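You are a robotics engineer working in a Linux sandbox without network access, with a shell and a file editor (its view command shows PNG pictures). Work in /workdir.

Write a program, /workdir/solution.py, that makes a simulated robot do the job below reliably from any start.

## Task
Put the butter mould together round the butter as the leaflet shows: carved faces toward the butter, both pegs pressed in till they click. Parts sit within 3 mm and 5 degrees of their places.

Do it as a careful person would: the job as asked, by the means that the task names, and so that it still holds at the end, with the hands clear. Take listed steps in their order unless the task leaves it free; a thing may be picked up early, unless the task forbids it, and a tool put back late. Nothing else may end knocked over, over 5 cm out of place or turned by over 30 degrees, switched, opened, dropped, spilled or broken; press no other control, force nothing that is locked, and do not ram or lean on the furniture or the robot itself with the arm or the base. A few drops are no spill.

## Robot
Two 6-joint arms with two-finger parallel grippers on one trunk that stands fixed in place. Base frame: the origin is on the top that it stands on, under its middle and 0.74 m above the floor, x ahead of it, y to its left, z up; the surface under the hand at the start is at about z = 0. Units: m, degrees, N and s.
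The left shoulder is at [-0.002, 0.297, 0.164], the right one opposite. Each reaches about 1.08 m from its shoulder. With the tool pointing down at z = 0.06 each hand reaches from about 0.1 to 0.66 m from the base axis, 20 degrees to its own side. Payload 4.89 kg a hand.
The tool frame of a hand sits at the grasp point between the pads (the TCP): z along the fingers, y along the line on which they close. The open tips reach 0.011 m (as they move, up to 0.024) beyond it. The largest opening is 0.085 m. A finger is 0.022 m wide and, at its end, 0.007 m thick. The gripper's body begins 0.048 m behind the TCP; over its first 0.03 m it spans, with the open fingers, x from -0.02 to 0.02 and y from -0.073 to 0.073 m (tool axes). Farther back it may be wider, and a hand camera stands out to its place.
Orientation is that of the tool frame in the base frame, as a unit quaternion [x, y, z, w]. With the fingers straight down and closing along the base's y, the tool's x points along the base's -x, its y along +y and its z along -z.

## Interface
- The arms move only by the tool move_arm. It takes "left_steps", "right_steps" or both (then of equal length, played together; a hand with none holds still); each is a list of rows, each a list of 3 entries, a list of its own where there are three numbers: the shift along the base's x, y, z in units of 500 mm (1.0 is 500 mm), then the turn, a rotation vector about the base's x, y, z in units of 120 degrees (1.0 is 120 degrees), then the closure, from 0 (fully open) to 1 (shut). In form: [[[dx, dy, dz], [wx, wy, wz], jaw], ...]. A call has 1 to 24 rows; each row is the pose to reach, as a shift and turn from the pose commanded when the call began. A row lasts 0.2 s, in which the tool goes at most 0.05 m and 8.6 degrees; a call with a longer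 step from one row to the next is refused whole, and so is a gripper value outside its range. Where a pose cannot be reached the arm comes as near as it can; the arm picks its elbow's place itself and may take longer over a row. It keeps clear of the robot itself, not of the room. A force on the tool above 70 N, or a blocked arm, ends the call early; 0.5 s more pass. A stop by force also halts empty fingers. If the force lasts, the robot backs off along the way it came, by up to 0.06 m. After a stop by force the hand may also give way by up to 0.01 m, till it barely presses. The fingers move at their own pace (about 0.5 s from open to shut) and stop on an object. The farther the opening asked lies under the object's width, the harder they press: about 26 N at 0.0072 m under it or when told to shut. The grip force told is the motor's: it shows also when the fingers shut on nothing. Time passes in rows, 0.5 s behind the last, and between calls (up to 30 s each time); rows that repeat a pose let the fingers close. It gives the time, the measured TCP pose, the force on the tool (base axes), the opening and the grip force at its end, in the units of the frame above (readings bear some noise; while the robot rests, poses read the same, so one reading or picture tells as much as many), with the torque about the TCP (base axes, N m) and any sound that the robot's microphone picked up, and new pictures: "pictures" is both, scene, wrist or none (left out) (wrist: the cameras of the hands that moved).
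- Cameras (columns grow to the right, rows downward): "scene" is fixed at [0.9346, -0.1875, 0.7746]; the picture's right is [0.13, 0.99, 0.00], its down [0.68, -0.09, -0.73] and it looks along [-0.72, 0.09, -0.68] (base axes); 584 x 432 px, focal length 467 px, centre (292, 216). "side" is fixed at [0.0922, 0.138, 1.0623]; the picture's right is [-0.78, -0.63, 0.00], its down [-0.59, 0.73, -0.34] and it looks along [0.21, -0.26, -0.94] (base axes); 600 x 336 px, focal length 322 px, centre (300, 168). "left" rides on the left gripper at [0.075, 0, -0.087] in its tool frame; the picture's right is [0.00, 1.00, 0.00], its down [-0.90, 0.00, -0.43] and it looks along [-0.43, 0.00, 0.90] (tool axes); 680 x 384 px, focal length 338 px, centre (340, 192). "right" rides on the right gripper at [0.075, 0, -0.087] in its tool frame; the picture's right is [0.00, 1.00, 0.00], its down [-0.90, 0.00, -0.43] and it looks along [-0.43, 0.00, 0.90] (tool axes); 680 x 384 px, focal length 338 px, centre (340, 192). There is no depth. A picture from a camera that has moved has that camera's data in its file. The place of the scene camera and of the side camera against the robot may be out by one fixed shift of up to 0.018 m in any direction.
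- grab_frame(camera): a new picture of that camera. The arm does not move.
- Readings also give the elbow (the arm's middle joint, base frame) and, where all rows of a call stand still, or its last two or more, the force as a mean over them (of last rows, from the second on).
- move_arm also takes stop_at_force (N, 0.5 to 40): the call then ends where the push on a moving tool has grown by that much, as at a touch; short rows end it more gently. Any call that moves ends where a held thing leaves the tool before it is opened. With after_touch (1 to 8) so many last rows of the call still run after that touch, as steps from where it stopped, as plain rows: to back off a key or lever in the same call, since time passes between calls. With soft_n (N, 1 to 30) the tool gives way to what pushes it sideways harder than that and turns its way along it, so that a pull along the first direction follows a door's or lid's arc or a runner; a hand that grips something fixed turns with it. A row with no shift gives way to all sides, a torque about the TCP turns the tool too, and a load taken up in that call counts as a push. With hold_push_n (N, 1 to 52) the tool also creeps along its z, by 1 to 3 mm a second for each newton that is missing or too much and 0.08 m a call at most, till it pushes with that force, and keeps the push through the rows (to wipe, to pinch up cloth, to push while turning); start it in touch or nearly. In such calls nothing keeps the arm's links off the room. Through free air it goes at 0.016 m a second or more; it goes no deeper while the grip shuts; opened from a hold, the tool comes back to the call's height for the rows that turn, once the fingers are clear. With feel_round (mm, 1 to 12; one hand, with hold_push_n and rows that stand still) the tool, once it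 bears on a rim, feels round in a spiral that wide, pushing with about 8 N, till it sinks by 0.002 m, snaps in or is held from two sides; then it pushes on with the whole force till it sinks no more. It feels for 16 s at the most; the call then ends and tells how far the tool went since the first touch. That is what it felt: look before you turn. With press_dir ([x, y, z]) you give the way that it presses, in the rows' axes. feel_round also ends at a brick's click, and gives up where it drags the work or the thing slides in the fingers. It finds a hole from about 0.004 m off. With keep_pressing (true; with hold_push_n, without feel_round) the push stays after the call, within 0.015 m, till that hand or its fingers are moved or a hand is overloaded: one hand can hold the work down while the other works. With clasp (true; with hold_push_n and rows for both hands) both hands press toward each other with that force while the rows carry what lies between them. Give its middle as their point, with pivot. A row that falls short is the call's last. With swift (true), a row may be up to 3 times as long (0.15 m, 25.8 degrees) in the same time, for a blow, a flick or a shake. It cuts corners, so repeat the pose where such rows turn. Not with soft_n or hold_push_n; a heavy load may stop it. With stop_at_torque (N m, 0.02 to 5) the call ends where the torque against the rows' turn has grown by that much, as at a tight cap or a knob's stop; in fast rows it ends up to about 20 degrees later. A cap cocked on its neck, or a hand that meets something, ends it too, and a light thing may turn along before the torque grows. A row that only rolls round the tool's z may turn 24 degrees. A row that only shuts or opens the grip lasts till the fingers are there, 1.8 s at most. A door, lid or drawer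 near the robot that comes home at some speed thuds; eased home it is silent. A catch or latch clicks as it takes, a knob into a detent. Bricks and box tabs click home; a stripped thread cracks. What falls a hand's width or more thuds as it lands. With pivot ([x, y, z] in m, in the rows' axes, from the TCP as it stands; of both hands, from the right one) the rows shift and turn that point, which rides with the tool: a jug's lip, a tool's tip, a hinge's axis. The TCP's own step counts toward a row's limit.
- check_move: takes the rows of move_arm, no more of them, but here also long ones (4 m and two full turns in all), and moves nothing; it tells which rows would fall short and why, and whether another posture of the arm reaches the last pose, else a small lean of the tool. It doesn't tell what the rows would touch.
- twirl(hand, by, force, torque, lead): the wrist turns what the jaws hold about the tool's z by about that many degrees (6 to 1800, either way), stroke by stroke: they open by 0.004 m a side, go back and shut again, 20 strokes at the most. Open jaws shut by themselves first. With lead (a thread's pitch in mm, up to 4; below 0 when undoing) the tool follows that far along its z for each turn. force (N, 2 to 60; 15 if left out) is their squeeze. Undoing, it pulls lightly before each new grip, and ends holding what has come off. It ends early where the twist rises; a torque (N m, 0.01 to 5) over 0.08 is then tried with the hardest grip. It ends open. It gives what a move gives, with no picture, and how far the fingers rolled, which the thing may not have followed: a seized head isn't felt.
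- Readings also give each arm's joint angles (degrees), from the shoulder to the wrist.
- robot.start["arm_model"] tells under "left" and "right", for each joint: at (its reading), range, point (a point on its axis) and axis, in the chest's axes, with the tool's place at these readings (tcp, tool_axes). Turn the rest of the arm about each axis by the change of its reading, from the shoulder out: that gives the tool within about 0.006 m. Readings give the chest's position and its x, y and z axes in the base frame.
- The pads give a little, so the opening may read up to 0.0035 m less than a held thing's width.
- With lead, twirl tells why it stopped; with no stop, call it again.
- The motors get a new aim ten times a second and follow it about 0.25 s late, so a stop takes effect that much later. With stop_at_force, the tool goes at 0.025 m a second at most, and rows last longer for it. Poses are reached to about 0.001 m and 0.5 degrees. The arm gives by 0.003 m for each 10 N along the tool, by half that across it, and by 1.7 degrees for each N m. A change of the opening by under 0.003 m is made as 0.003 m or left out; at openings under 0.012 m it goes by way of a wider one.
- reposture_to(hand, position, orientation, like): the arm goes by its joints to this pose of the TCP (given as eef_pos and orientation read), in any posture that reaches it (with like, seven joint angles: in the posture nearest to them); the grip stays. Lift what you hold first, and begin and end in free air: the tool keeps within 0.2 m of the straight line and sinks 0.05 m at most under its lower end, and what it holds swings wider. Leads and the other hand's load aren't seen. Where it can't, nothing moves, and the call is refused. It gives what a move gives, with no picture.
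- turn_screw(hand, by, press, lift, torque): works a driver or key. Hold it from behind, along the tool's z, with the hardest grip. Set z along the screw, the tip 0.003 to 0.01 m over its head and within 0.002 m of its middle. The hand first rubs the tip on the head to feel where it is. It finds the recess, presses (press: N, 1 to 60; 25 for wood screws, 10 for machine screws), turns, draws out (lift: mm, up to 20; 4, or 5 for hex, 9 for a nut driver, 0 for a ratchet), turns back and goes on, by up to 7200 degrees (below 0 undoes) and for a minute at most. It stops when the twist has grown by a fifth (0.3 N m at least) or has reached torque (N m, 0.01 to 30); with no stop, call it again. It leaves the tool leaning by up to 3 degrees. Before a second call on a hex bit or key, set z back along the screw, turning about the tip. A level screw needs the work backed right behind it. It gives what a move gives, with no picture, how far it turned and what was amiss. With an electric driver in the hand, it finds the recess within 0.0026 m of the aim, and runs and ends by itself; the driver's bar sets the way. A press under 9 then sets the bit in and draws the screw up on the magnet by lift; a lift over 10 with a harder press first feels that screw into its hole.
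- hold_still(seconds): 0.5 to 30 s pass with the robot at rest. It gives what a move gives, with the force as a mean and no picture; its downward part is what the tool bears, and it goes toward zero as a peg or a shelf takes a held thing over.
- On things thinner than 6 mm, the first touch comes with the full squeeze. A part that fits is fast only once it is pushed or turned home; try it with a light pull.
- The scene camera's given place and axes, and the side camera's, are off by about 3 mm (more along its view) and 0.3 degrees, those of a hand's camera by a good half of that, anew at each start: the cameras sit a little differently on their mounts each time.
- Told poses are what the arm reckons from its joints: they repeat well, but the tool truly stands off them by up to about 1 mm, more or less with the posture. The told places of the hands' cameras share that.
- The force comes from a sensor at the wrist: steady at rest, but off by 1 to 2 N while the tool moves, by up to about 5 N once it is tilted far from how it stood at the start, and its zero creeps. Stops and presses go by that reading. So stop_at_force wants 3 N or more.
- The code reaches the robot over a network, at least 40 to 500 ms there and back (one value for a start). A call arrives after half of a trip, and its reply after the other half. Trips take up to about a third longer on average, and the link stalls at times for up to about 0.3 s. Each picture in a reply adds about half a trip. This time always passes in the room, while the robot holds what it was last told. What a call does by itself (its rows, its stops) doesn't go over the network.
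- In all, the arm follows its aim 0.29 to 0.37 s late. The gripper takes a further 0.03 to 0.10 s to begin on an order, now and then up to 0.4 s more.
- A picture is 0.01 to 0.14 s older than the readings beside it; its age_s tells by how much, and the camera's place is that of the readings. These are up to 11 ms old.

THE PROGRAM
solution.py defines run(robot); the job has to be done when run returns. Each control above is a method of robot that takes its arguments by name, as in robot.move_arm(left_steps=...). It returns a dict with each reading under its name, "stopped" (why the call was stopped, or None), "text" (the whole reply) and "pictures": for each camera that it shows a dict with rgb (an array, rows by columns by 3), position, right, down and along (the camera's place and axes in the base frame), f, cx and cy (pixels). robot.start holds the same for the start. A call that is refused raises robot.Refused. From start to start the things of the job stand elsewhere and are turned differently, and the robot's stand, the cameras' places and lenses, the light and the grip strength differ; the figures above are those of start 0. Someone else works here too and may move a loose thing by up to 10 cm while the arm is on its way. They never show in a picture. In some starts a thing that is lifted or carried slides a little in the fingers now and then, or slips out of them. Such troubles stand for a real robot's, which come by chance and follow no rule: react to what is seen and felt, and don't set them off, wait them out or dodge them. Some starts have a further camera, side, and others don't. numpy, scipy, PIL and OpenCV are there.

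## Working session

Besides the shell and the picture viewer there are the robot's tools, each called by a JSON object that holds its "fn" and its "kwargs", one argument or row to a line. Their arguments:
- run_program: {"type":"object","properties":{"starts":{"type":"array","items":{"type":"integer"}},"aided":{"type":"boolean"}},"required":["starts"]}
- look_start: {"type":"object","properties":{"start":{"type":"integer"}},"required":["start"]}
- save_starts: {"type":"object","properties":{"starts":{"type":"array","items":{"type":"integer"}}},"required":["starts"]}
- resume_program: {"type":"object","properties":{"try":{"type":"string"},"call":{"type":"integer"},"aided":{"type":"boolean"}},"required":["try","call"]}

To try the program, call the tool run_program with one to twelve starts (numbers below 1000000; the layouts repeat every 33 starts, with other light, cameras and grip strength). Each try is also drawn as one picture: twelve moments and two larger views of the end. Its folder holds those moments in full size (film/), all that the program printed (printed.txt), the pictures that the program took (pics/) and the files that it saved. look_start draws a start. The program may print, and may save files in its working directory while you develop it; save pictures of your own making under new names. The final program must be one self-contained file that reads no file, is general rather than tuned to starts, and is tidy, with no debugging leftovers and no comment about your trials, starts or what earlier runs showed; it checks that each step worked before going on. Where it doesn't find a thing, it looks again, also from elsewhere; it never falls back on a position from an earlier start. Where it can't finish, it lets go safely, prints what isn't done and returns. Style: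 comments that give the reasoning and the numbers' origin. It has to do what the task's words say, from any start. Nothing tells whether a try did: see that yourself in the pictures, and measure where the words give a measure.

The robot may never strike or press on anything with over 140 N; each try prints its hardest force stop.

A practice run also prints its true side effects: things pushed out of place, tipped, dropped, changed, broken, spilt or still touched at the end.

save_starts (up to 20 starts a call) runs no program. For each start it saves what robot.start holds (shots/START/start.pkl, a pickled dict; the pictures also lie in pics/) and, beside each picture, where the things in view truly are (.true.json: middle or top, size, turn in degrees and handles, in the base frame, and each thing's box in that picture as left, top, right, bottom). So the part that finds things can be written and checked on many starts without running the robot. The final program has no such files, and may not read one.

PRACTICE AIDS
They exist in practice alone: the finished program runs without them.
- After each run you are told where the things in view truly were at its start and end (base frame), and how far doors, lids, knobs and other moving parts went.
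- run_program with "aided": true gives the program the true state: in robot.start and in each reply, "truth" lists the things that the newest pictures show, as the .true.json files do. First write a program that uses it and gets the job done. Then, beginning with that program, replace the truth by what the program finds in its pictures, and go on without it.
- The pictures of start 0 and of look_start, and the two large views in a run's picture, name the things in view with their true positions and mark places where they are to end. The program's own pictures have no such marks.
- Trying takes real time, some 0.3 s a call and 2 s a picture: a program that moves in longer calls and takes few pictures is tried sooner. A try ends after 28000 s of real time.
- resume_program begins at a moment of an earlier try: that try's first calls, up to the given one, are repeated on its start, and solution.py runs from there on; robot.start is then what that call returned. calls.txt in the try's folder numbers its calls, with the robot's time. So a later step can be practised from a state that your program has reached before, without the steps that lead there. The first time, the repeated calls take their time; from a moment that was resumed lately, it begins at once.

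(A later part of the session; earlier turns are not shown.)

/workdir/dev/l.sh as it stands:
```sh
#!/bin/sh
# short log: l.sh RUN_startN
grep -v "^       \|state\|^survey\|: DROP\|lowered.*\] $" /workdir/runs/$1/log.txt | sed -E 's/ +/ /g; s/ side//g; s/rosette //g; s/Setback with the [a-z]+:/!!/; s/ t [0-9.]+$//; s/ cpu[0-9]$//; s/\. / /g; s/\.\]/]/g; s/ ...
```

```bash
cd /workdir; dev/l.sh 021_start1 | head -48; echo; dev/l.sh 021_start3 | awk '/DROP peg/{p=1} p' | head -50
```

```text
 DROP wide 12 14 [406.7 -117.1 156.3]
 found wide [457.9 -107.6 19.3] up [-0.1 -9.9 1.2] yaw -93 q0.88
 NOPLAN s6 wide cpu19
 PUSH True [458.4 -91.5 82.2]
 !! no hand could grip the wide as it lay
 found wide [461.3 -33 19.4] up [-0 -9.9 1.3] yaw -93 q0.90
 PLAN s8 wide left cost 18.2 w10/36 tip [-28.8 -0 73 ] lean 52>0 SCOOP rest [317.4 12.8] up [-1 0 0] cpu13
 !! the fingers missed the wide
 found wide [461.9 -46.5 19 ] up [0 -9.9 1.2] yaw -98 q0.84
 PLAN s10 wide left cost 18.0 w10/36 tip [-28.8 -0 73 ] lean 52>0 SCOOP rest [317.4 12.8] up [-1 0 0] cpu13
 !! the fingers missed the wide
 found wide [465.1 -62.1 19.2] up [0 -9.9 1.2] yaw -104 q0.81
 PLAN s12 wide left cost 17.3 w10/36 tip [-28.8 -0 73 ] lean 52>0 SCOOP rest [317.4 12.8] up [-1 0 0] cpu14
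 !! the fingers missed the wide
 found wide [467.2 -73.2 18.9] up [0 -9.9 1.2] yaw -105 q0.85
 PLAN s14 wide right cost 17.7 w10/36 tip [-28.8 -0 73 ] lean 52>0 SCOOP rest [317.4 12.8] up [-1 0 0] cpu14
 !! the fingers missed the wide
 found wide [467.6 -90.3 19.7] up [0 -9.9 1.2] yaw -108 q0.92
 PLAN s16 wide left cost 20.2 w10/36 tip [-28.8 -0 73 ] lean 52>0 SCOOP rest [317.4 12.8] up [-1 0 0] cpu16
 !! the fingers met something on their way to the wide
 found wide [468.2 -89.6 19.2] up [0 -9.9 1.2] yaw -108 q0.85
 PLAN s18 wide left cost 18.9 w10/36 tip [-28.8 -0 73 ] lean 52>0 SCOOP rest [317.4 12.8] up [-1 0 0] cpu14
 !! the fingers met something on their way to the wide
 found wide [468.3 -89.5 19.2] up [-0 -9.9 1.2] yaw -108 q0.81
 PLAN s20 wide right cost 23.2 w10/36 tip [-28.8 -0 73 ] lean 52>0 SCOOP rest [317.4 12.8] up [-1 0 0] cpu15
 !! the fingers met something on their way to the wide
GIVE UP 2
 !! the wide is not where it was put
 found wide [467.7 -90.2 19.4] up [0 -9.9 1.2] yaw -108 q0.92
 PLAN s23 wide right cost 18.4 w10/36 tip [-28.8 -0 73 ] lean 52>0 SCOOP rest [317.4 12.8] up [-1 0 0] cpu15
 !! the fingers missed the wide
 found wide [470.5 -103.1 20 ] up [0 -9.9 1.2] yaw -114 q0.91
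 PLAN s25 wide right cost 28.4 w10/36 tip [22 0 70.8] lean 25>0 SCOOP seat
 !! the fingers met something on their way to the wide
 found wide [470.5 -103.2 19.9] up [0.1 -9.9 1.3] yaw -114 q0.85
 PLAN s27 wide right cost 28.4 w10/36 tip [22 0 70.8] lean 25>0 SCOOP seat
 DROP wide 17 39 [393.9 -113.1 207.1]
 found foot [325.6 -133.6 26.6] up [-0 -0 10] yaw 96 q0.65
 found wide [457.5 -157.8 18.8] up [-0.1 -9.9 1.1] yaw -123 q0.84
 PLAN s31 wide right cost 26.0 w10/36 tip [0 0 70.8] lean 26>0 SCOOP seat
 lowered 10.0 [0.2 -0.4 0.4] BLOCKED
 lowered 9.7 [0 -0.3 0.5] BLOCKED
 lowered 9.2 [-0.1 0.1 1.1] BLOCKED
 lowered 11.8 [-1.1 -0.2 1 ] BLOCKED
 lowered 10.4 [0.4 -0.5 0.6] BLOCKED
 lowered 10.5 [-0.2 0.1 1.3] BLOCKED
 !! the wide does not go into its place
 lowered 28.1 [1.2 0 0 ] BLOCKED

 DROP peg 4 12 [342.3 -301.7 162.5]
 found peg [378.7 -178.8 16.4] up [-3.1 7.8 5.5] yaw -8 q0.41
 found peg [372.4 -200.7 1.6] up [-3.2 1.1 9.4] yaw -40 q0.59
 PLAN s38 peg right cost 12.1 w22/40 tip [-0 -2.1 83.8] lean 45>41 rest [230.8 76.9] up [0 1 0.1]
 PLAN s40 plunger left cost 2.8 w30/48 tip [0 0 40] lean 0>0 rest [230.9 -5.6] up [0 0 1]
 !! the plunger has turned in the hand
 lowered 12.9 [1.1 1.1 1.3] BLOCKED
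 PLAN s42 plunger left cost 2.6 w30/48 tip [0 0 40] lean 0>0 rest [230.9 -5.6] up [0 0 1]
 PLAN s44 plunger left cost 2.8 w30/48 tip [0 0 40] lean 0>0 rest [230.9 -5.6] up [0 0 1]
 !! the plunger is not where it was seen
 found plunger [288.6 63.7 45.2] up [0 0 10] yaw 42 q0.92
 PLAN s46 plunger right cost 3.6 w30/48 tip [0 0 40] lean 0>0 rest [230.9 -5.6] up [0 0 1]
 REPLY right {'stopped': 'ng left the tool'} [229.6 -6.1 98.3] [0.2 -0.3 -1.4] 21.6
 !! stopped in row 1 (right hand): the held thing left the tool
 found plunger [232.9 -3 45.7] up [-0 -0 10] yaw 144 q0.94
 PLAN s48 plunger left cost 2.8 w30/48 tip [0 0 40] lean 0>0 rest [230.9 -5.6] up [0 0 1]
 PLAN s50 plunger right cost 2.8 w30/48 tip [0 0 40] lean 0>0 rest [230.9 -5.6] up [0 0 1]
 PLAN s52 plunger left cost 3.1 w30/48 tip [0 0 40] lean 0>0 rest [230.9 -5.6] up [0 0 1]
 lowered 3.6 [1.1 1.3 -0.2] BLOCKED
GIVE UP 7
 PLAN s54 plunger left cost 2.6 w30/48 tip [0 0 40] lean 0>0 rest [230.9 -5.6] up [0 0 1]
 DROP plunger 1 3 [231.6 -5.5 89.1]
 found plunger [230.7 -5.1 45.5] up [0 -0 10] yaw -45 q0.92
 PLAN s56 plunger right cost 3.1 w30/48 tip [0 0 40] lean 0>0 rest [230.9 -5.6] up [0 0 1]
 lowered 4.0 [0 -0.1 -0.6] BLOCKED
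 PLAN s58 plunger left cost 3.0 w30/48 tip [0 0 40] lean 0>0 rest [230.9 -5.6] up [0 0 1]
 PLAN s60 plunger right cost 2.9 w30/48 tip [0 0 40] lean 0>0 rest [230.9 -5.6] up [0 0 1]
 lowered 3.8 [-0.1 -0.4 -0.8] BLOCKED
 PLAN s62 plunger right cost 2.8 w30/48 tip [0 0 40] lean 0>0 rest [230.9 -5.6] up [0 0 1]
 lowered 3.8 [-0.1 0 -1.2] BLOCKED
 PLAN s64 plunger right cost 2.7 w30/48 tip [0 0 40] lean 0>0 rest [230.9 -5.6] up [0 0 1]
 lowered 3.6 [-0.1 0 -1.1] BLOCKED
 PLAN s66 plunger right cost 2.7 w30/48 tip [0 0 40] lean 0>0 rest [230.9 -5.6] up [0 0 1]
 lowered 3.6 [0 -0.2 -0.6] BLOCKED
 PLAN s68 plunger right cost 2.7 w30/48 tip [0 0 40] lean 0>0 rest [230.9 -5.6] up [0 0 1]
 lowered 3.6 [-0.6 -0.4 -0.6] BLOCKED
 PLAN s70 plunger right cost 2.8 w30/48 tip [0 0 40] lean 0>0 rest [230.9 -5.6] up [0 0 1]
GIVE UP 8
 DROP plunger 10 14 [318.6 -100.1 198.2]
 found plunger [328 -103.7 153.7] up [0 0 10] yaw 85 q0.83
Not done: peg, peg
cpu 274
```

```bash
cd /workdir; wc -l src/*.py dev/*.py; cat dev/build.sh; cat dev/l.sh
```

```text
    75 src/10_geometry.py
   335 src/20_shapes.py
   404 src/30_vision.py
   210 src/40_arm.py
   217 src/50_scene.py
   236 src/60_plan.py
   396 src/70_job.py
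    42 dev/base0.py
    39 dev/colours.py
    28 dev/common.py
    32 dev/drops.py
     8 dev/ed.py
    17 dev/ev.py
    17 dev/ev2.py
    23 dev/fits.py
   102 dev/hook.py
    31 dev/kin.py
    30 dev/lab.py
   147 dev/measure.py
    51 dev/measure2.py
    14 dev/mont.py
    10 dev/q.py
    14 dev/reach.py
     7 dev/show.py
    32 dev/st.py
    14 dev/t_survey.py
    14 dev/truths.py
    21 dev/x_butter.py
  2566 total
#!/bin/sh
cd /workdir
case "$1" in
final) cat src/*.py > solution.py;;
"") cat src/*.py dev/hook.py > solution.py;;
*) (cat src/*.py; sed "/^#EXTRA/r dev/$1.py" dev/hook.py) > solution.py;;
esac
python -c "import ast;ast.parse(open('/workdir/solution.py').read())"; wc -l solution.py
#!/bin/sh
# short log: l.sh RUN_startN
grep -v "^       \|state\|^survey\|: DROP\|lowered.*\] $" /workdir/runs/$1/log.txt | sed -E 's/ +/ /g; s/ side//g; s/rosette //g; s/Setback with the [a-z]+:/!!/; s/ t [0-9.]+$//; s/ cpu[0-9]$//; s/\. / /g; s/\.\]/]/g; s/\[ /[/g; s/; the commanded pose is now the measured one//' | grep -v "PLAN.*lean [0-5]>0 seat" | cut -c1-${2:-140}
```

```bash
cd /workdir; cat src/10_geometry.py src/20_shapes.py
```

```text
"""Puts the butter mould together round the butter, in the order that the leaflet gives.

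The hand cameras look the work area over, and a model of each part is fitted to the edges in their
pictures. One part after the other is then taken, measured in the hand against the mould, lowered
under a force guard and checked from two sides; each peg is pressed until its click is heard.
After any setback the parts are looked for afresh, and one that has fallen is taken up as it lies,
if need be by setting it down more upright and gripping it again.
"""
import itertools
from collections import Counter, namedtuple
from contextlib import suppress
from functools import cached_property, lru_cache

import cv2
import numpy as np
from scipy.spatial import ConvexHull, KDTree
from scipy.spatial.transform import Rotation

MM = 0.001
DEG = np.pi / 180


# ------------------------------------------------------------------------------------------------
# Poses: 4 x 4 matrices, lengths in metres, angles given in degrees
# ------------------------------------------------------------------------------------------------

def pose_of(axes, origin):
    pose = np.eye(4)
    pose[:3, :3], pose[:3, 3] = axes, origin
    return pose


def shift(x=0.0, y=0.0, z=0.0):
    return pose_of(np.eye(3), (x, y, z))


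def turn(x=0.0, y=0.0, z=0.0):
    """The turn by the rotation vector (x, y, z)."""
    return pose_of(cv2.Rodrigues(np.array([x, y, z], float) * DEG)[0], 0)


def inverse(pose):
    return pose_of(pose[:3, :3].T, -pose[:3, 3] @ pose[:3, :3])


def apply(pose, points):
    """The points moved by the pose, or by each of a stack of poses."""
    origin = pose[:3, 3] if pose.ndim == 2 else pose[:, None, :3, 3]
    return np.asarray(points) @ pose[..., :3, :3].swapaxes(-1, -2) + origin


def turn_of(pose):
    return Rotation.from_matrix(pose[:3, :3]).as_rotvec() / DEG


def yaw_of(pose):
    return np.arctan2(pose[1, 0], pose[0, 0]) / DEG


def angle_between(a, b):
    return np.arccos(np.clip(np.dot(a, b), -1, 1)) / DEG


def length(vectors):
    return np.linalg.norm(vectors, axis=-1)


def unit(vectors):
    return vectors / (length(vectors)[..., None] + 1e-12)


def is_at(pose, goal, distance, angle):
    left = inverse(pose) @ goal
    return length(left[:3, 3]) <= distance and length(turn_of(left)) <= angle


# ------------------------------------------------------------------------------------------------
# Shapes. The sizes (mm, half sizes across) were measured by fitting these models to close-up
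# pictures from the hand cameras. A part's origin is the middle of its underside, x runs along it
# and z points up as it sits in the mould.
# ------------------------------------------------------------------------------------------------

DARK, CHERRY, PALE, YELLOW, RED, BLUE, TABLE, BLACK = range(8)


def rectangle(half_x, half_y, z, at=(0, 0)):
    return np.array([[at[0] + i * half_x, at[1] + j * half_y, z]
                     for i, j in ((1, 1), (-1, 1), (-1, -1), (1, -1))]) * MM


def circle(radius, z, at=(0, 0), count=16):
    a = np.arange(count) * 2 * np.pi / count
    return np.c_[at[0] + radius * np.cos(a), at[1] + radius * np.sin(a), np.full(count, z)] * MM


class Shape:
    """A union of convex solids, with sample points along the edges that show in a picture."""

    def __init__(self, name, alike=()):
        self.name = name
        self.alike = [np.eye(4), *alike]    # the turns that leave it as it was
        self.solids, self.colours, self.hulls = [], [], []
        self.edge_points, self.edge_ways, self.edge_radii = [], [], []

    def add_solid(self, corners, colour):
        planes = ConvexHull(corners).equations
        self.solids.append(planes[np.unique(planes.round(5), axis=0, return_index=True)[1]])
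        self.colours.append(colour)
        self.hulls.append(corners)

    def add_line(self, a, b, radius=0):
        """An edge, or with radius the axis of a round surface."""
        count = max(5, int(length(b - a) / (4 * MM))) if length(b - a) > 5 * MM else 0
        for k in range(1, count):
            self.edge_points.append(a + (b - a) * k / count)
            self.edge_ways.append(unit(b - a))
            self.edge_radii.append(radius * MM)

    def add_circle(self, radius, z, at=(0, 0)):
        ring = circle(radius, z, at, max(12, int(1.6 * radius)))
        self.edge_points += list(ring)
        self.edge_ways += list(unit(np.roll(ring, 1, 0) - np.roll(ring, -1, 0)))
        self.edge_radii += [0] * len(ring)

    def add_outlines(self, rings, radius=0):
        for k in range(4):
            for ring in rings:
                self.add_line(ring[k - 1], ring[k], radius)
            for low, high in zip(rings, rings[1:]):
                self.add_line(low[k], high[k], radius)

    def add_box(self, levels, colour, at=(0, 0)):
        """A box with chamfers, given as (half x, half y, z) from the bottom up."""
        rings = [rectangle(*level) + np.array([*at, 0]) * MM for level in levels]
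        self.add_solid(np.vstack(rings), colour)
        self.add_outlines(rings)

    def add_frame(self, outside, levels, colour):
        """Four mitred walls; levels gives the opening as in add_box."""
        inner = [rectangle(*level) for level in levels]
        outer = [rectangle(*outside, levels[k][2]) for k in (0, -1)]
        for k in range(4):
            self.add_solid(np.vstack([ring[[k - 1, k]] for ring in inner + outer]), colour)
        self.add_outlines(inner)
        self.add_outlines(outer)

    def add_turned(self, levels, colour, at=(0, 0)):
        """A round piece, given as (radius, z) from the bottom up."""
        self.add_solid(np.vstack([circle(*level, at) for level in levels]), colour)
        for level in levels:
            self.add_circle(*level, at)
        for (radius, low), (other, high) in zip(levels, levels[1:]):
            if radius == other:
                self.add_line(np.array([*at, low]) * MM, np.array([*at, high]) * MM, radius)

    def add_rounded_box(self, half_x, half_y, heights, radius, colour):
        rings = [rectangle(half_x - radius, half_y - radius, z) for z in np.add(heights, (radius, -radius))]
        ball = unit(np.array(list(itertools.product((-1, 0, 1), repeat=3)))) * radius * MM
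        self.add_solid((np.vstack(rings)[:, None] + ball).reshape(-1, 3), colour)
        self.add_outlines(rings, radius)

    @cached_property
    def corners(self):
        return np.vstack(self.hulls)

    @cached_property
    def middle(self):
        return (self.corners.min(0) + self.corners.max(0)) / 2

    @cached_property
    def reach(self):
        return length(self.corners - self.middle).max()

    @cached_property
    def cloud(self):
        """Evenly spread points in and round the shape, their distance to it and its colour there."""
        low, high = self.corners.min(0) - 14 * MM, self.corners.max(0) + 14 * MM
        steps = np.arange(30000)[:, None] / 1.22074408 ** np.arange(1, 4)    # the R3 sequence
        points = low + (high - low) * (steps % 1)
        each = self.distances(points)
        return points, each.min(0), np.array(self.colours)[each.argmin(0)]

    @cached_property
    def skin(self):
        """Evenly spread points on the surface, with their normals and colours."""
        close = abs(self.cloud[1] - 1.5 * MM) < 1.5 * MM
        points, distance, colours = (each[close] for each in self.cloud)
        normals = unit(np.stack([self.distances(points + 0.001 * MM * axis).min(0) - distance
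                                 for axis in np.eye(3)], 1))
        points = points - distance[:, None] * normals
        on_it = abs(self.distances(points).min(0)) < 0.1 * MM
        return points[on_it], normals[on_it], colours[on_it]

    @cached_property
    def feelers(self):
        """The points by which it is tested for contact: corners, sharp edges and some of the skin."""
        sharp = [point for point, radius in zip(self.edge_points, self.edge_radii) if not radius]
        return np.vstack([self.corners, self.skin[0][:400], *sharp])

    def distances(self, points):
        """From each solid, negative inside; too small off a corner, which errs on the safe side."""
        return np.array([(points @ s[:, :3].T + s[:, 3]).max(1) for s in self.solids])

    def edges(self, eye):
        """Edge points and their directions, with the round pieces' outlines as seen from eye."""
        points, ways = np.array(self.edge_points), np.array(self.edge_ways)
        radii = np.array(self.edge_radii)[:, None]
        aside = np.cross(ways, eye - points)
        near = np.minimum(1, radii / (length(aside)[:, None] + 1e-9))
        points = points + radii * near * np.cross(unit(aside), ways)
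        aside, rounded = radii * np.sqrt(1 - near ** 2) * unit(aside), radii[:, 0] > 0
        return np.vstack([points + aside, (points - aside)[rounded]]), np.vstack([ways, ways[rounded]])

    def cast(self, eye, rays):
        """For each unit ray: distance to the first hit (inf if none), its colour and its normal."""
        depth = np.full(len(rays), np.inf)
        colour, normal = np.full(len(rays), -1), np.zeros((len(rays), 3))
        near = np.flatnonzero(length(np.cross(rays, self.middle - eye)) < self.reach)
        for planes, tint in zip(self.solids, self.colours) if len(near) else ():
            slope = rays[near] @ planes[:, :3].T + 1e-12
            # Solids are shrunk by 0.05 mm, or they would hide their own edges.
            cut = -(planes[:, :3] @ eye + planes[:, 3] + 0.05 * MM) / slope
            entries = np.where(slope < 0, cut, -np.inf)
            enter, leave = entries.max(1), np.where(slope > 0, cut, np.inf).min(1)
            hit = (enter > 0) & (enter < leave) & (enter < depth[near])
            depth[near[hit]], colour[near[hit]] = enter[hit], tint
            normal[near[hit]] = planes[entries[hit].argmax(1), :3]
        return depth, colour, normal


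HALF_TURN = turn(z=180)
EAR = 78            # mm from the mould's middle to a peg's axis
BOARD_TOP = 12 * MM


def make_foot():
    foot = Shape("foot", [HALF_TURN])
    foot.add_box([(97.6, 59.6, 0.3), (97.6, 59.6, 11.7)], DARK)
    foot.add_frame((63, 53), [(48.7, 38.7, 11.7), (48.7, 38.7, 28), (50.7, 40.7, 30)], DARK)
    foot.add_frame((50, 40), [(38, 28, 11.7), (38, 28, 16), (40, 30, 18)], DARK)
    for at in ((EAR, 0), (-EAR, 0)):
        foot.add_turned([(13, 11.7), (13, 30)], DARK, at)
        foot.add_circle(7.3, 30, at)
    return foot


def make_block():
    block = Shape("rosette block", [HALF_TURN])
    block.add_box([(37.3, 27.3, 0.3), (37.3, 27.3, 29.7)], PALE)
    return block


@lru_cache(maxsize=None)
def make_butter(x=1.0, y=1.0, z=1.0):
    """The pat, squeezed to these shares of its size."""
    over = shift(z=46 * MM) @ turn(x=180)
    butter = Shape("butter", [HALF_TURN, over, over @ HALF_TURN])
    butter.add_rounded_box(35.7 * x, 25.5 * y, (23 - 23 * z, 23 + 23 * z), 5, YELLOW)
    return butter


def make_side(name, half, half_at_top, ledge):
    """The carved face is at -y; the chamfer and the ledge for the hoop are on the other face."""
    side = Shape(name)
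    side.add_box([(half, 5, 0), (half, 5, 87), (half_at_top, 3.7, 90, (0, -1.3))], PALE)
    side.add_box([(ledge, 3, 50.2), (ledge, 3, 59.8)], CHERRY, (0, 7.8))
    return side


def make_rails(half):
    rails = Shape("rails")
    for y in (10, -10):
        rails.add_box([(half, 3.9, 0), (half, 3.9, 10)], PALE, (0, y))
    return rails


def make_hoop():
    over = shift(z=16 * MM) @ turn(x=180)
    hoop = Shape("hoop", [HALF_TURN, over, over @ HALF_TURN])
    hoop.add_frame((63, 53), [(51, 41, 0), (49, 39, 2), (49, 39, 14), (51, 41, 16)], CHERRY)
    for sign in (1, -1):
        hoop.add_turned([(14, 0), (14, 16)], CHERRY, (sign * EAR, 0))
        hoop.add_box([(4.5, 10, 0), (4.5, 10, 16)], CHERRY, (sign * 66, 0))
        for z in (0, 16):
            hoop.add_circle(7.4, z, (sign * EAR, 0))
    return hoop


def make_peg():
    peg = Shape("peg", [turn(z=angle) for angle in range(30, 360, 30)])
    peg.add_turned([(4, 0), (5, 2), (5, 85)], PALE)
    peg.add_turned([(11, 85), (11, 100), (7, 104)], RED)
    return peg


def make_cup():
    cup = Shape("cup")
    cup.add_turned([(13, 0), (13, 24)], PALE)
    return cup


def make_plunger():
    plunger = Shape("plunger", [HALF_TURN])
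    plunger.add_box([(36.8, 26.8, 2), (36.8, 26.8, 10.8)], CHERRY)
    plunger.add_turned([(9, 10.8), (9, 41)], CHERRY)
    plunger.add_turned([(10, 41), (15, 45), (15, 58), (10, 63)], CHERRY)
    return plunger


def make_board():
    board = Shape("board", [HALF_TURN])
    board.add_box([(160, 340, 0), (160, 340, BOARD_TOP / MM)], BLUE)
    return board


def make_surroundings():
    """The top, and the room that is left to the leaflet and whatever else is beyond the board."""
    surroundings = Shape("surroundings")
    surroundings.add_box([(600, 700, -50), (600, 700, 0)], TABLE)
    surroundings.add_box([(205, 400, 0, (395, 0)), (110, 400, 280, (490, 0))], BLACK)
    return surroundings


BOARD, SURROUNDINGS = make_board(), make_surroundings()
FOOT, BLOCK, BUTTER = make_foot(), make_block(), make_butter()
WIDE, NARROW = make_side("wide side", 48, 46, 35.8), make_side("narrow side", 27.5, 27.5, 15.3)
HOOP, PEG, PLUNGER = make_hoop(), make_peg(), make_plunger()
HOLDERS = {WIDE: make_rails(40), NARROW: make_rails(24), PEG: make_cup()}


def tip_reach(opening):
    """How far the finger tips stand beyond the TCP: they swing on an arc, from 11 to 24 mm."""
    return np.sqrt(0.057 ** 2 - (opening / 2 - 0.0062) ** 2) - 0.033


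def make_fingers(opening, margin=0.0):
    """Both fingers with their outer links in the tool's frame, grown by margin (mm)."""
    fingers, pad, tip = Shape("hand"), opening / 2 / MM, tip_reach(opening) / MM
    for sign in (1, -1):
        for levels in ([(11, 0, 7, tip + margin), (11, 0, 14, tip - 22), (11, 0, 17, tip - 38)],
                       [(13, 6, 17, tip - 28), (20, 5, 28, tip - 42), (20, 5, 36, tip - 60)]):
            fingers.add_solid(np.vstack([
                rectangle(half + margin, (out - inner) / 2 + margin, z,
                          (0, sign * (pad + (out + inner) / 2)))
                for half, inner, out, z in levels]), BLACK)
    return fingers


@lru_cache(maxsize=None)
def make_hand(opening):
    """The fingers and, with some 8 mm to spare, the gripper's body, the last link and the camera."""
    hand = make_fingers(opening)
    hand.add_box([(26, 45 + opening / 2 / MM, -85), (22, 38 + opening / 2 / MM, -48)], BLACK)
    hand.add_turned([(50, -305), (50, -120), (40, -78)], BLACK)
    hand.add_box([(38, 24, -135), (38, 24, -74)], BLACK, (68, 0))
    return hand


def make_wrist():
    """The two links before the last one: x along the fifth axis, y toward the arm's plane."""
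    wrist = Shape("wrist")
    wrist.add_box([(55, 125, -50), (55, 125, 50)], BLACK, (-105, 75))
    return wrist


WRIST = make_wrist()


class Thing:
    """A shape at a pose in the base frame."""

    def __init__(self, shape, pose):
        self.shape, self.pose = shape, pose

    @property
    def middle(self):
        return apply(self.pose, self.shape.middle)

    @property
    def corners(self):
        return apply(self.pose, self.shape.corners)

    @property
    def feelers(self):
        return apply(self.pose, self.shape.feelers)

    def distance(self, points):
        return self.shape.distances(apply(inverse(self.pose), points)).min(0)


def gap(things, others):
    """The least distance between the two groups, up to 20 mm; negative where they overlap."""
    least = 20 * MM
    for thing, other in itertools.product(things, others):
        if thing.distance([other.middle])[0] - other.shape.reach < least:
            least = min(least, thing.distance(other.feelers).min(), other.distance(thing.corners).min())
    return least


def cast(things, eye, rays):
    """For each unit ray: distance, index of the thing hit (-1 if none), colour and normal."""
    depth, index = np.full(len(rays), np.inf), np.full(len(rays), -1)
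    colour, normal = np.full(len(rays), -1), np.zeros((len(rays), 3))
    for k, thing in enumerate(things):
        axes = thing.pose[:3, :3]
        d, c, n = thing.shape.cast((eye - thing.pose[:3, 3]) @ axes, rays @ axes)
        hit = d < depth
        depth[hit], index[hit], colour[hit], normal[hit] = d[hit], k, c[hit], n[hit] @ axes.T
    return depth, index, colour, normal
```

```bash
cd /workdir; cat src/30_vision.py
```

```text
# ------------------------------------------------------------------------------------------------
# Seeing. Only the hand cameras are used: they come close, and they share the hand's own error.
# ------------------------------------------------------------------------------------------------

WORK_AREA = (0.06, 0.56, -0.66, 0.46)       # x from, to, y from, to: what the hands can get over
# How far off a guess may be, in mm and degrees: of what stands level, and of what may lie anyhow.
LEVEL, ANYHOW = (10, 10, 0.5, 0.5, 0.5, 15), (10, 10, 4, 12, 12, 15)

# In log(value + 14) of an sRGB picture a change of exposure or white balance is a mere offset.
TOE = 14.0
# Each material in the plane (log R/G, log G/B) of a balanced picture, from pixel statistics:
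# hue (degrees), spread across it, saturation and its spread, log R and its spread.
MATERIALS = [(DARK, 35, 0.026, 0.25, 0.055, 4.00, 0.26),
             (CHERRY, 29, 0.040, 0.46, 0.080, 4.48, 0.30),
             (PALE, 61, 0.020, 0.32, 0.070, 4.55, 0.32),        # in the shade
             (PALE, 56, 0.012, 0.25, 0.045, 4.92, 0.16),        # facing the light
             (YELLOW, 79, 0.025, 0.46, 0.060, 4.80, 0.30),
             (RED, 8, 0.040, 0.62, 0.120, 4.46, 0.26),
             (BLUE, -141, 0.030, 0.20, 0.050, 4.08, 0.28),
             (TABLE, 45, 0.015, 0.20, 0.040, 4.88, 0.20),
             (BLACK, 20, 0.040, 0.02, 0.050, 4.00, 0.70)]


def sample(image, pixels):
    """The image's values at these (column, row) positions, interpolated."""
    if not len(pixels):
        return np.zeros(pixels.shape[:-1] + image.shape[2:], np.float32)
    flat = np.asarray(pixels, np.float32).reshape(len(pixels), -1, 2)
    values = cv2.remap(image, flat, None, cv2.INTER_LINEAR, borderMode=cv2.BORDER_REPLICATE)
    return values.reshape(pixels.shape[:-1] + image.shape[2:])


class Camera:
    """What is learnt about one hand camera: its colour balance and its error on the mount."""

    def __init__(self):
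        self.gain = np.ones(3, np.float32)
        self.mount = np.eye(4)

    def balance(self, views):
        """The blue board and the wooden top fill the work area; half-way between them lies grey."""
        x, y = np.mgrid[0.10:0.50:0.005, -0.60:0.40:0.005]
        ground = np.c_[x.ravel(), y.ravel(), np.zeros(x.size)]
        logs = []
        for view in views:
            pixels = view.project(ground)
            logs.append(np.log(sample(view.rgb, pixels[view.shows(pixels)]) + TOE))
        logs = np.vstack(logs)
        warmth = logs[:, 0] - logs[:, 2]
        warm = warmth > np.percentile(warmth, [10, 85]).mean()
        grey = (np.median(logs[~warm], 0) + np.percentile(logs[warm], 62, axis=0)) / 2
        self.gain = (89 / np.exp(grey)).astype(np.float32)


class View:
    """One picture of a hand camera."""

    def __init__(self, picture, camera, tool, opening):
        self.camera, self.tool = camera, tool
        self.rgb = cv2.GaussianBlur(np.asarray(picture["rgb"], np.float32), (0, 0), 0.6)
        self.told = pose_of(np.transpose([picture[axis] for axis in ("right", "down", "along")]),
                            picture["position"])
        self.focal = picture["f"]
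        self.centre = np.array([picture["cx"], picture["cy"]]) - 0.5
        self.free = 1 - self.mask([Thing(make_fingers(opening, margin=1), tool)])
        self.free[:3] = self.free[-3:] = self.free[:, :3] = self.free[:, -3:] = 0

    @property
    def pose(self):
        return self.told @ self.camera.mount

    @property
    def eye(self):
        return self.pose[:3, 3]

    @cached_property
    def tones(self):
        return (self.rgb + TOE) * self.camera.gain

    @cached_property
    def belief(self):
        """For each material, the probability that a pixel shows it."""
        red, green, blue = cv2.split(np.log(cv2.GaussianBlur(self.tones, (0, 0), 0.8)))
        odds = [0.0] * (BLACK + 1)
        for tint, hue, across, saturation, along, light, spread in MATERIALS:
            c, s = float(np.cos(hue * DEG)), float(np.sin(hue * DEG))
            off = (((c * (green - blue) - s * (red - green)) / across) ** 2
                   + ((c * (red - green) + s * (green - blue) - saturation) / along) ** 2
                   + ((red - light) / spread) ** 2)
            odds[tint] += (1 + off / 9) ** -6 / (across * along * spread)       # Student's t
        total = sum(odds) + 0.3             # leaves room for colours that are none of these
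        return [each / total for each in odds]

    def project(self, points):
        seen = apply(inverse(self.pose), points)
        return seen[..., :2] / np.maximum(seen[..., 2:], 0.005) * self.focal + self.centre

    def rays(self, pixels):
        seen = np.c_[(pixels - self.centre) / self.focal, np.ones(len(pixels))]
        return unit(seen @ self.pose[:3, :3].T)

    def shows(self, pixels):
        """Whether these pixels are in the picture and not covered by the fingers."""
        return sample(self.free, pixels) > 0.99

    def mask(self, things):
        covered = np.zeros(self.rgb.shape[:2], np.float32)
        for thing in things:
            for hull in thing.shape.hulls:
                pixels = self.project(apply(thing.pose, hull)).round().astype(np.int32)
                cv2.fillConvexPoly(covered, cv2.convexHull(pixels), 1)
        return covered


def match_edges(thing, view, others, span):
    """Looks for the thing's visible edges within span pixels of where they should be.

    Gives a row for each edge point: the point, pixels across the edge for each metre that the
    point moves, the offset of the edge found, a weight, and whether it is part of the outline.
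    """
    eye = view.eye
    points, ways = thing.shape.edges(apply(inverse(thing.pose), eye))
    points, ways = apply(thing.pose, points), ways @ thing.pose[:3, :3].T
    pixels = view.project(points)
    along = unit(view.project(points + 0.1 * MM * ways) - pixels)
    across = along[:, ::-1] * [-1, 1]
    keep = view.shows(pixels + 2 * across) & view.shows(pixels - 2 * across)
    points, pixels, along, across = points[keep], pixels[keep], along[keep], across[keep]

    # A ray to the point and one to either side tell whether it is hidden, and what meets there.
    probes = np.vstack([pixels, pixels - 1.5 * across, pixels + 1.5 * across])
    depth, index, colour, normal = (a.reshape(3, len(pixels), *a.shape[1:])
                                    for a in cast([thing, *others], eye, view.rays(probes)))
    depth, far = np.minimum(depth, 9.0), length(points - eye)
    outline = colour[1] != colour[2]
    crease = ((normal[1] * normal[2]).sum(1) < 0.8) | (abs(depth[1] - depth[2]) > 5 * MM)
    covered = ((index[1:] > 0) & (depth[1:] < far - 3 * MM)).any(0)
    keep = (depth[0] > far - 0.5 * MM) & ~covered & (index[1:] == 0).any(0)
    keep &= outline | (crease & (span <= 4))        # creases are only told apart from close by
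    if not keep.any():
        return np.zeros((0, 9))
    first = index[1] == 0
    own = np.where(first, colour[1], colour[2])[keep]
    across = np.where(first[:, None], across, -across)[keep]        # now it points outward
    points, pixels, along, outline = points[keep], pixels[keep], along[keep], outline[keep]

    offsets = np.arange(-span - 2.5, span + 2.6, 0.5)
    line = pixels[:, None] + across[:, None] * offsets[:, None]
    tones = sum(sample(view.tones, line + k * along[:, None]) for k in (-1.5, 0, 1.5)) / 3
    mean = tones.mean(1, keepdims=True)
    step = (tones[:, 6:-4] - tones[:, 4:-6]) / length(mean)[..., None]
    # Shadows and grain change the brightness only, so an outline goes mostly by the change of tint.
    brighter = (step * unit(mean)).sum(2)
    strength = np.sqrt(length(step) ** 2 - np.where(outline, 0.9, 0.8)[:, None] * brighter ** 2)
    trust = np.full(strength.shape, 0.4)
    for tint in np.unique(own[outline]):
        rows = outline & (own == tint)
        belief = sample(view.belief[tint], line[rows])
        trust[rows] = (0.2 + 0.8 * belief[:, :-10]) * (1 - 0.8 * belief[:, 10:])

    offsets = offsets[5:-5]
    score = np.sqrt(strength) * trust * np.exp(-(offsets / span) ** 2)
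    peaks = (strength[:, 1:-1] > strength[:, :-2]) & (strength[:, 1:-1] >= strength[:, 2:])
    rows, best = np.arange(len(points)), (score[:, 1:-1] * peaks).argmax(1) + 1
    before, at, after = (strength[rows, best + k] for k in (-1, 0, 1))
    offset = offsets[best] + np.clip((after - before) / (2 * at - before - after + 1e-9), -1, 1) / 4
    weight = peaks.any(1) * trust[rows, best] * np.clip(at / 0.025 - 0.2, 0, 1)
    lever = np.stack([((view.project(points + 0.01 * MM * axis) - pixels) * across).sum(1)
                      for axis in np.eye(3)], 1) / (0.01 * MM)
    return np.c_[points, lever, offset, weight, outline]


def levers(matches, frame):
    """How the matches move with a shift (mm) and a turn (degrees) in the axes of frame."""
    arm, lever, axes = matches[:, :3] - frame[:3, 3], matches[:, 3:6], frame[:3, :3]
    return np.c_[lever @ axes * MM, np.cross(arm, lever) @ axes * DEG]


def nudge(change):
    return shift(*change[:3] * MM) @ turn(*change[3:])


def robust_step(jacobian, matches, span, stiffness, so_far):
    """One least squares step that ignores stray matches; stiffness pulls so_far back to zero."""
    step = np.zeros(len(so_far))
    for scale in (1.0, 0.6, 0.4, 0.3):
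        left = matches[:, 6] - jacobian @ step
        weight = matches[:, 7] / (1 + (left / (scale * span)) ** 2) ** 2 * (2 / span) ** 2
        normal = jacobian.T @ (jacobian * weight[:, None]) + np.diag(stiffness)
        step = np.linalg.solve(normal, jacobian.T @ (weight * matches[:, 6]) - stiffness * so_far)
    return step


class Sighting(Thing):
    """A thing at a pose, with how well the pictures bear that out."""

    def __init__(self, shape, pose, views, others):
        super().__init__(shape, pose)
        matches = np.vstack([match_edges(self, view, others, 4) for view in views])
        hits = np.minimum(1, matches[:, 7] / 0.35) * np.exp(-(matches[:, 6] / 1.5) ** 2)
        counts = np.where(matches[:, 8] > 0, 1, 0.15)
        self.seen = counts.sum()
        self.edge_share = hits @ counts / (self.seen + 3)
        self.colour_share = self.check_colours(views, others)

    def check_colours(self, views, others):
        """The share of it that has the right colour; a small red ledge counts as much as the rest."""
        points, distance, _ = self.shape.cloud
        points = apply(self.pose, points[distance < -0.8 * MM][:900])
        beliefs = {}
        for view in views:
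            pixels = view.project(points)
            pixels = pixels[view.shows(pixels)]
            _, index, colour, _ = cast([self, *others], view.eye, view.rays(pixels))
            for tint in np.unique(colour[index == 0]):
                spots = pixels[(index == 0) & (colour == tint)]
                beliefs.setdefault(tint, []).extend(sample(view.belief[tint], spots))
        counts = [min(len(each), 25) for each in beliefs.values()]
        return np.dot([np.mean(each) for each in beliefs.values()], counts) / (sum(counts) + 1e-9)

    @property
    def quality(self):
        return self.edge_share * min(1.0, self.colour_share / 0.7)


def fit(thing, views, others, slack, spans=(10, 6, 4, 3, 2), frame=None):
    """Moves the thing onto its edges in the views.

    slack says how far off it may well be: shifts (mm) and turns (degrees) in the axes of frame,
    which by default are the base's axes at its middle.
    """
    frame = shift(*thing.middle) if frame is None else frame
    within = inverse(frame) @ thing.pose
    change, stiffness = np.zeros(6), 1 / np.square(slack, dtype=float)
    for span in spans:
        moved = Thing(thing.shape, frame @ nudge(change) @ within)
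        matches = np.vstack([match_edges(moved, view, others, span) for view in views])
        jacobian = levers(matches, frame @ shift(*change[:3] * MM))
        change += robust_step(jacobian, matches, span, stiffness, change)
    return Sighting(thing.shape, frame @ nudge(change) @ within, views, others)


def calibrate(camera, views, things, others):
    """Finds the camera's mount error: the one with which views from all sides agree on the things."""
    # The mount is good to about 2 mm and 0.2 degrees; what stands on the board is level and at
    # its height, which fixes the one direction that turning the hand does not reveal.
    slack = [2, 2, 3, 0.2, 0.2, 0.2] + [4, 4, 0.3, 0.1, 0.1, 2] * len(things)
    change, stiffness = np.zeros(len(slack)), 1 / np.square(slack)
    frames = [shift(*thing.middle) for thing in things]
    within = [inverse(frame) @ thing.pose for frame, thing in zip(frames, things)]
    camera.mount = np.eye(4)
    for span in (10, 6, 4, 3, 2, 2):
        blocks, found = [], []
        for view, (k, thing) in itertools.product(views, enumerate(things)):
            matches = match_edges(thing, view, [t for t in things + others if t is not thing], span)
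            block = np.zeros((len(matches), len(slack)))
            block[:, :6] = -levers(matches, view.pose)
            block[:, 6 * k + 6:6 * k + 12] = levers(matches, frames[k])
            blocks.append(block)
            found.append(matches)
        change += robust_step(np.vstack(blocks), np.vstack(found), span, stiffness, change)
        camera.mount = nudge(change[:6])
        for k, thing in enumerate(things):
            thing.pose = frames[k] @ nudge(change[6 * k + 6:6 * k + 12]) @ within[k]


def propose_upright(shape, views, known, area):
    """The likeliest upright poses in area: where the shape's colours fill it and end at its skin."""
    cell = 4 * MM
    pad = int((length(shape.corners).max() + 30 * MM) / cell)
    xs = np.arange(area[0] - pad * cell, area[1] + pad * cell, cell)
    ys = np.arange(area[2] - pad * cell, area[3] + pad * cell, cell)
    ground = np.stack([*np.meshgrid(xs, ys, indexing="ij"), np.zeros((len(xs), len(ys)))], 2)
    unexplained = [view.free * (1 - cv2.dilate(view.mask(known), np.ones((5, 5)))) for view in views]
    layers = {}

    def layer(tint, level):
        """How much the views agree on this colour, over the whole area at one height."""
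        if (tint, level) not in layers:
            total, seen = 0.0, 0.3
            for view, usable in zip(views, unexplained):
                pixels = view.project(ground + [0, 0, level * cell])
                weight = sample(usable, pixels)
                total, seen = total + weight * sample(view.belief[tint], pixels), seen + weight
            layers[tint, level] = total / seen
        return layers[tint, level]

    points, distance, colours = shape.cloud
    inside = np.flatnonzero(distance < -1.5 * MM)[:90]
    around = np.flatnonzero(abs(distance - 10 * MM) < 3 * MM)[:110]
    chosen = np.r_[inside, around]
    votes = np.r_[np.full(len(inside), 1 / len(inside)), np.full(len(around), -1 / len(around))]

    found = []
    for yaw in range(0, 360, 12):
        pose = shift(z=BOARD_TOP) @ turn(z=yaw)
        score = np.zeros((len(xs) - 2 * pad, len(ys) - 2 * pad), np.float32)
        cells = np.round(apply(pose, points[chosen]) / cell).astype(int)
        for (i, j, level), tint, vote in zip(cells, colours[chosen], votes.tolist()):
            score += vote * layer(tint, level)[pad + i:i - pad, pad + j:j - pad]
        for _ in range(3):
            i, j = np.unravel_index(score.argmax(), score.shape)
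            found.append((score[i, j], Thing(shape, shift(xs[pad + i], ys[pad + j]) @ pose)))
            score[max(0, i - 8):i + 9, max(0, j - 8):j + 9] = -1
    return best_apart([entry for entry in found if entry[0] > 0.1])


def propose_tumbled(shape, views, known, area, random):
    """The likeliest poses of a part that may lie or lean anyhow, also on top of other things.

    Random poses climb toward those in which its outline covers the most of its own colours.
    """
    points, normals, colours = (each[:150] for each in shape.skin)
    points, tints = points - shape.middle, np.unique(colours)
    channel = (colours[:, None] == tints) / np.sqrt((colours[:, None] == tints).mean(0))
    maps = [evidence(view, tints, known) for view in views]

    def score(axes, middles):
        where = (points @ axes.transpose(0, 2, 1) + middles[:, None]).astype(np.float32)
        facing, total = (normals @ axes.transpose(0, 2, 1)).astype(np.float32), 0.0
        for view, image in zip(views, maps):
            values, to_eye = sample(image, view.project(where)), view.eye - where
            far = length(to_eye)
            size = np.maximum(0, (facing * to_eye).sum(2)) / far ** 3 * (far < values[..., -1] + 5 * MM)
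            total = total + (size * (values[..., :-1] * channel).sum(2)).sum(1)
        return total

    spots = random.uniform((area[0], area[2], 0), (area[1], area[3], 0.16), (200, 300, 3))
    promise = sum(sample(image, view.project(spots))[..., :-1].max(2) for view, image in zip(views, maps))
    spots = spots.reshape(-1, 3)[np.argsort(-promise.ravel())[:250]]
    axes = Rotation.random(4000, random).as_matrix()
    middles = random.choice(spots, 4000) - np.einsum("nij,nj->ni", axes, random.choice(points, 4000))
    scores = score(axes, middles)
    for count, tries, strides in ((200, 6, (8, 8, 6, 6, 5, 4, 4)), (32, 16, np.geomspace(5, 0.7, 14))):
        axes, middles, scores = (each[np.argsort(-scores)[:count]] for each in (axes, middles, scores))
        for stride in strides:
            steps = random.normal(0, stride * MM, (2, count * tries, 3))
            turns = Rotation.from_rotvec(steps[0] * 2 / shape.reach).as_matrix()
            new_axes, new_middles = turns @ axes.repeat(tries, 0), steps[1] + middles.repeat(tries, 0)
            new = score(new_axes, new_middles)
            best = new.reshape(count, tries).argmax(1) + np.arange(count) * tries
            best = best[new[best] > scores]
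            axes[best // tries], middles[best // tries] = new_axes[best], new_middles[best]
            scores[best // tries] = new[best]
    return best_apart([(value, Thing(shape, pose_of(turned, middle) @ shift(*-shape.middle)))
                       for value, turned, middle in zip(scores, axes, middles) if value > 0])


def evidence(view, tints, known):
    """For each pixel, how it speaks for something new of each tint, and how far the known is."""
    rows, columns = view.free.shape
    pixels = np.stack(np.meshgrid(np.arange(0.5, columns, 2), np.arange(0.5, rows, 2)), 2)
    rays = view.rays(pixels.reshape(-1, 2))
    depth, _, colour, _ = cast(known, view.eye, rays)
    depth = np.minimum(depth, view.eye[2] / np.maximum(0.1, -rays[:, 2]))
    depth, colour = (cv2.resize(np.float32(each).reshape(pixels.shape[:2]), (columns, rows),
                                interpolation=cv2.INTER_NEAREST) for each in (depth, colour))
    layers = []
    for tint in tints:
        explained = cv2.dilate(np.float32(colour == tint), np.ones((5, 5)))
        gain = np.minimum(view.belief[tint] - 0.35, 1 - explained) * view.free
        layers.append(cv2.GaussianBlur(gain, (0, 0), 2))
    return np.dstack([*layers, depth]).astype(np.float32)


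def best_apart(scored):
    """The five best of these (score, thing) that clearly differ."""
    best = []
    for _, thing in sorted(scored, key=lambda entry: -entry[0]):
        if len(best) < 5 and not any(is_near(thing, other.pose, 20 * MM, 30) for other in best):
            best.append(thing)
    return best


def find_board(views, others):
    """The largest blue patch at the board's height, turned so that its x points away from the robot."""
    ground = np.mgrid[0:0.7:0.004, -0.8:0.6:0.004, BOARD_TOP:1].squeeze().transpose(1, 2, 0)
    blue, seen = (sum(sample(view.free * weigh(view), view.project(ground)) for view in views)
                  for weigh in (lambda view: view.belief[BLUE], lambda view: 1))
    patches = cv2.morphologyEx(np.uint8(blue > 0.4 * seen), cv2.MORPH_OPEN, np.ones((5, 5)))
    count, labels, sizes, _ = cv2.connectedComponentsWithStats(patches)
    if count < 2:
        return None
    patch = ground[labels == 1 + sizes[1:, cv2.CC_STAT_AREA].argmax()]
    middle, (first, second), yaw = cv2.minAreaRect(np.float32(patch[:, :2]))
    yaw = (yaw + (first > second) * 90 + 90) % 180 - 90
    guess = Thing(BOARD, shift(*middle) @ turn(z=yaw))
    return fit(guess, views, others, (10, 10, 0.001, 0.001, 0.001, 15), (30, 20, 10, 6, 4))


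def misfit(thing, pose):
    """How far (m, degrees) the thing is from pose, allowing for its symmetry."""
    shape = thing.shape
    apart = length(thing.middle - apply(pose, shape.middle))
    if shape is PEG:
        return apart, angle_between(thing.pose[:3, 2], pose[:3, 2])
    return apart, min(length(turn_of(inverse(pose @ same) @ thing.pose)) for same in shape.alike)


def is_near(thing, pose, distance, angle):
    apart, turned = misfit(thing, pose)
    return apart <= distance and turned <= angle
```

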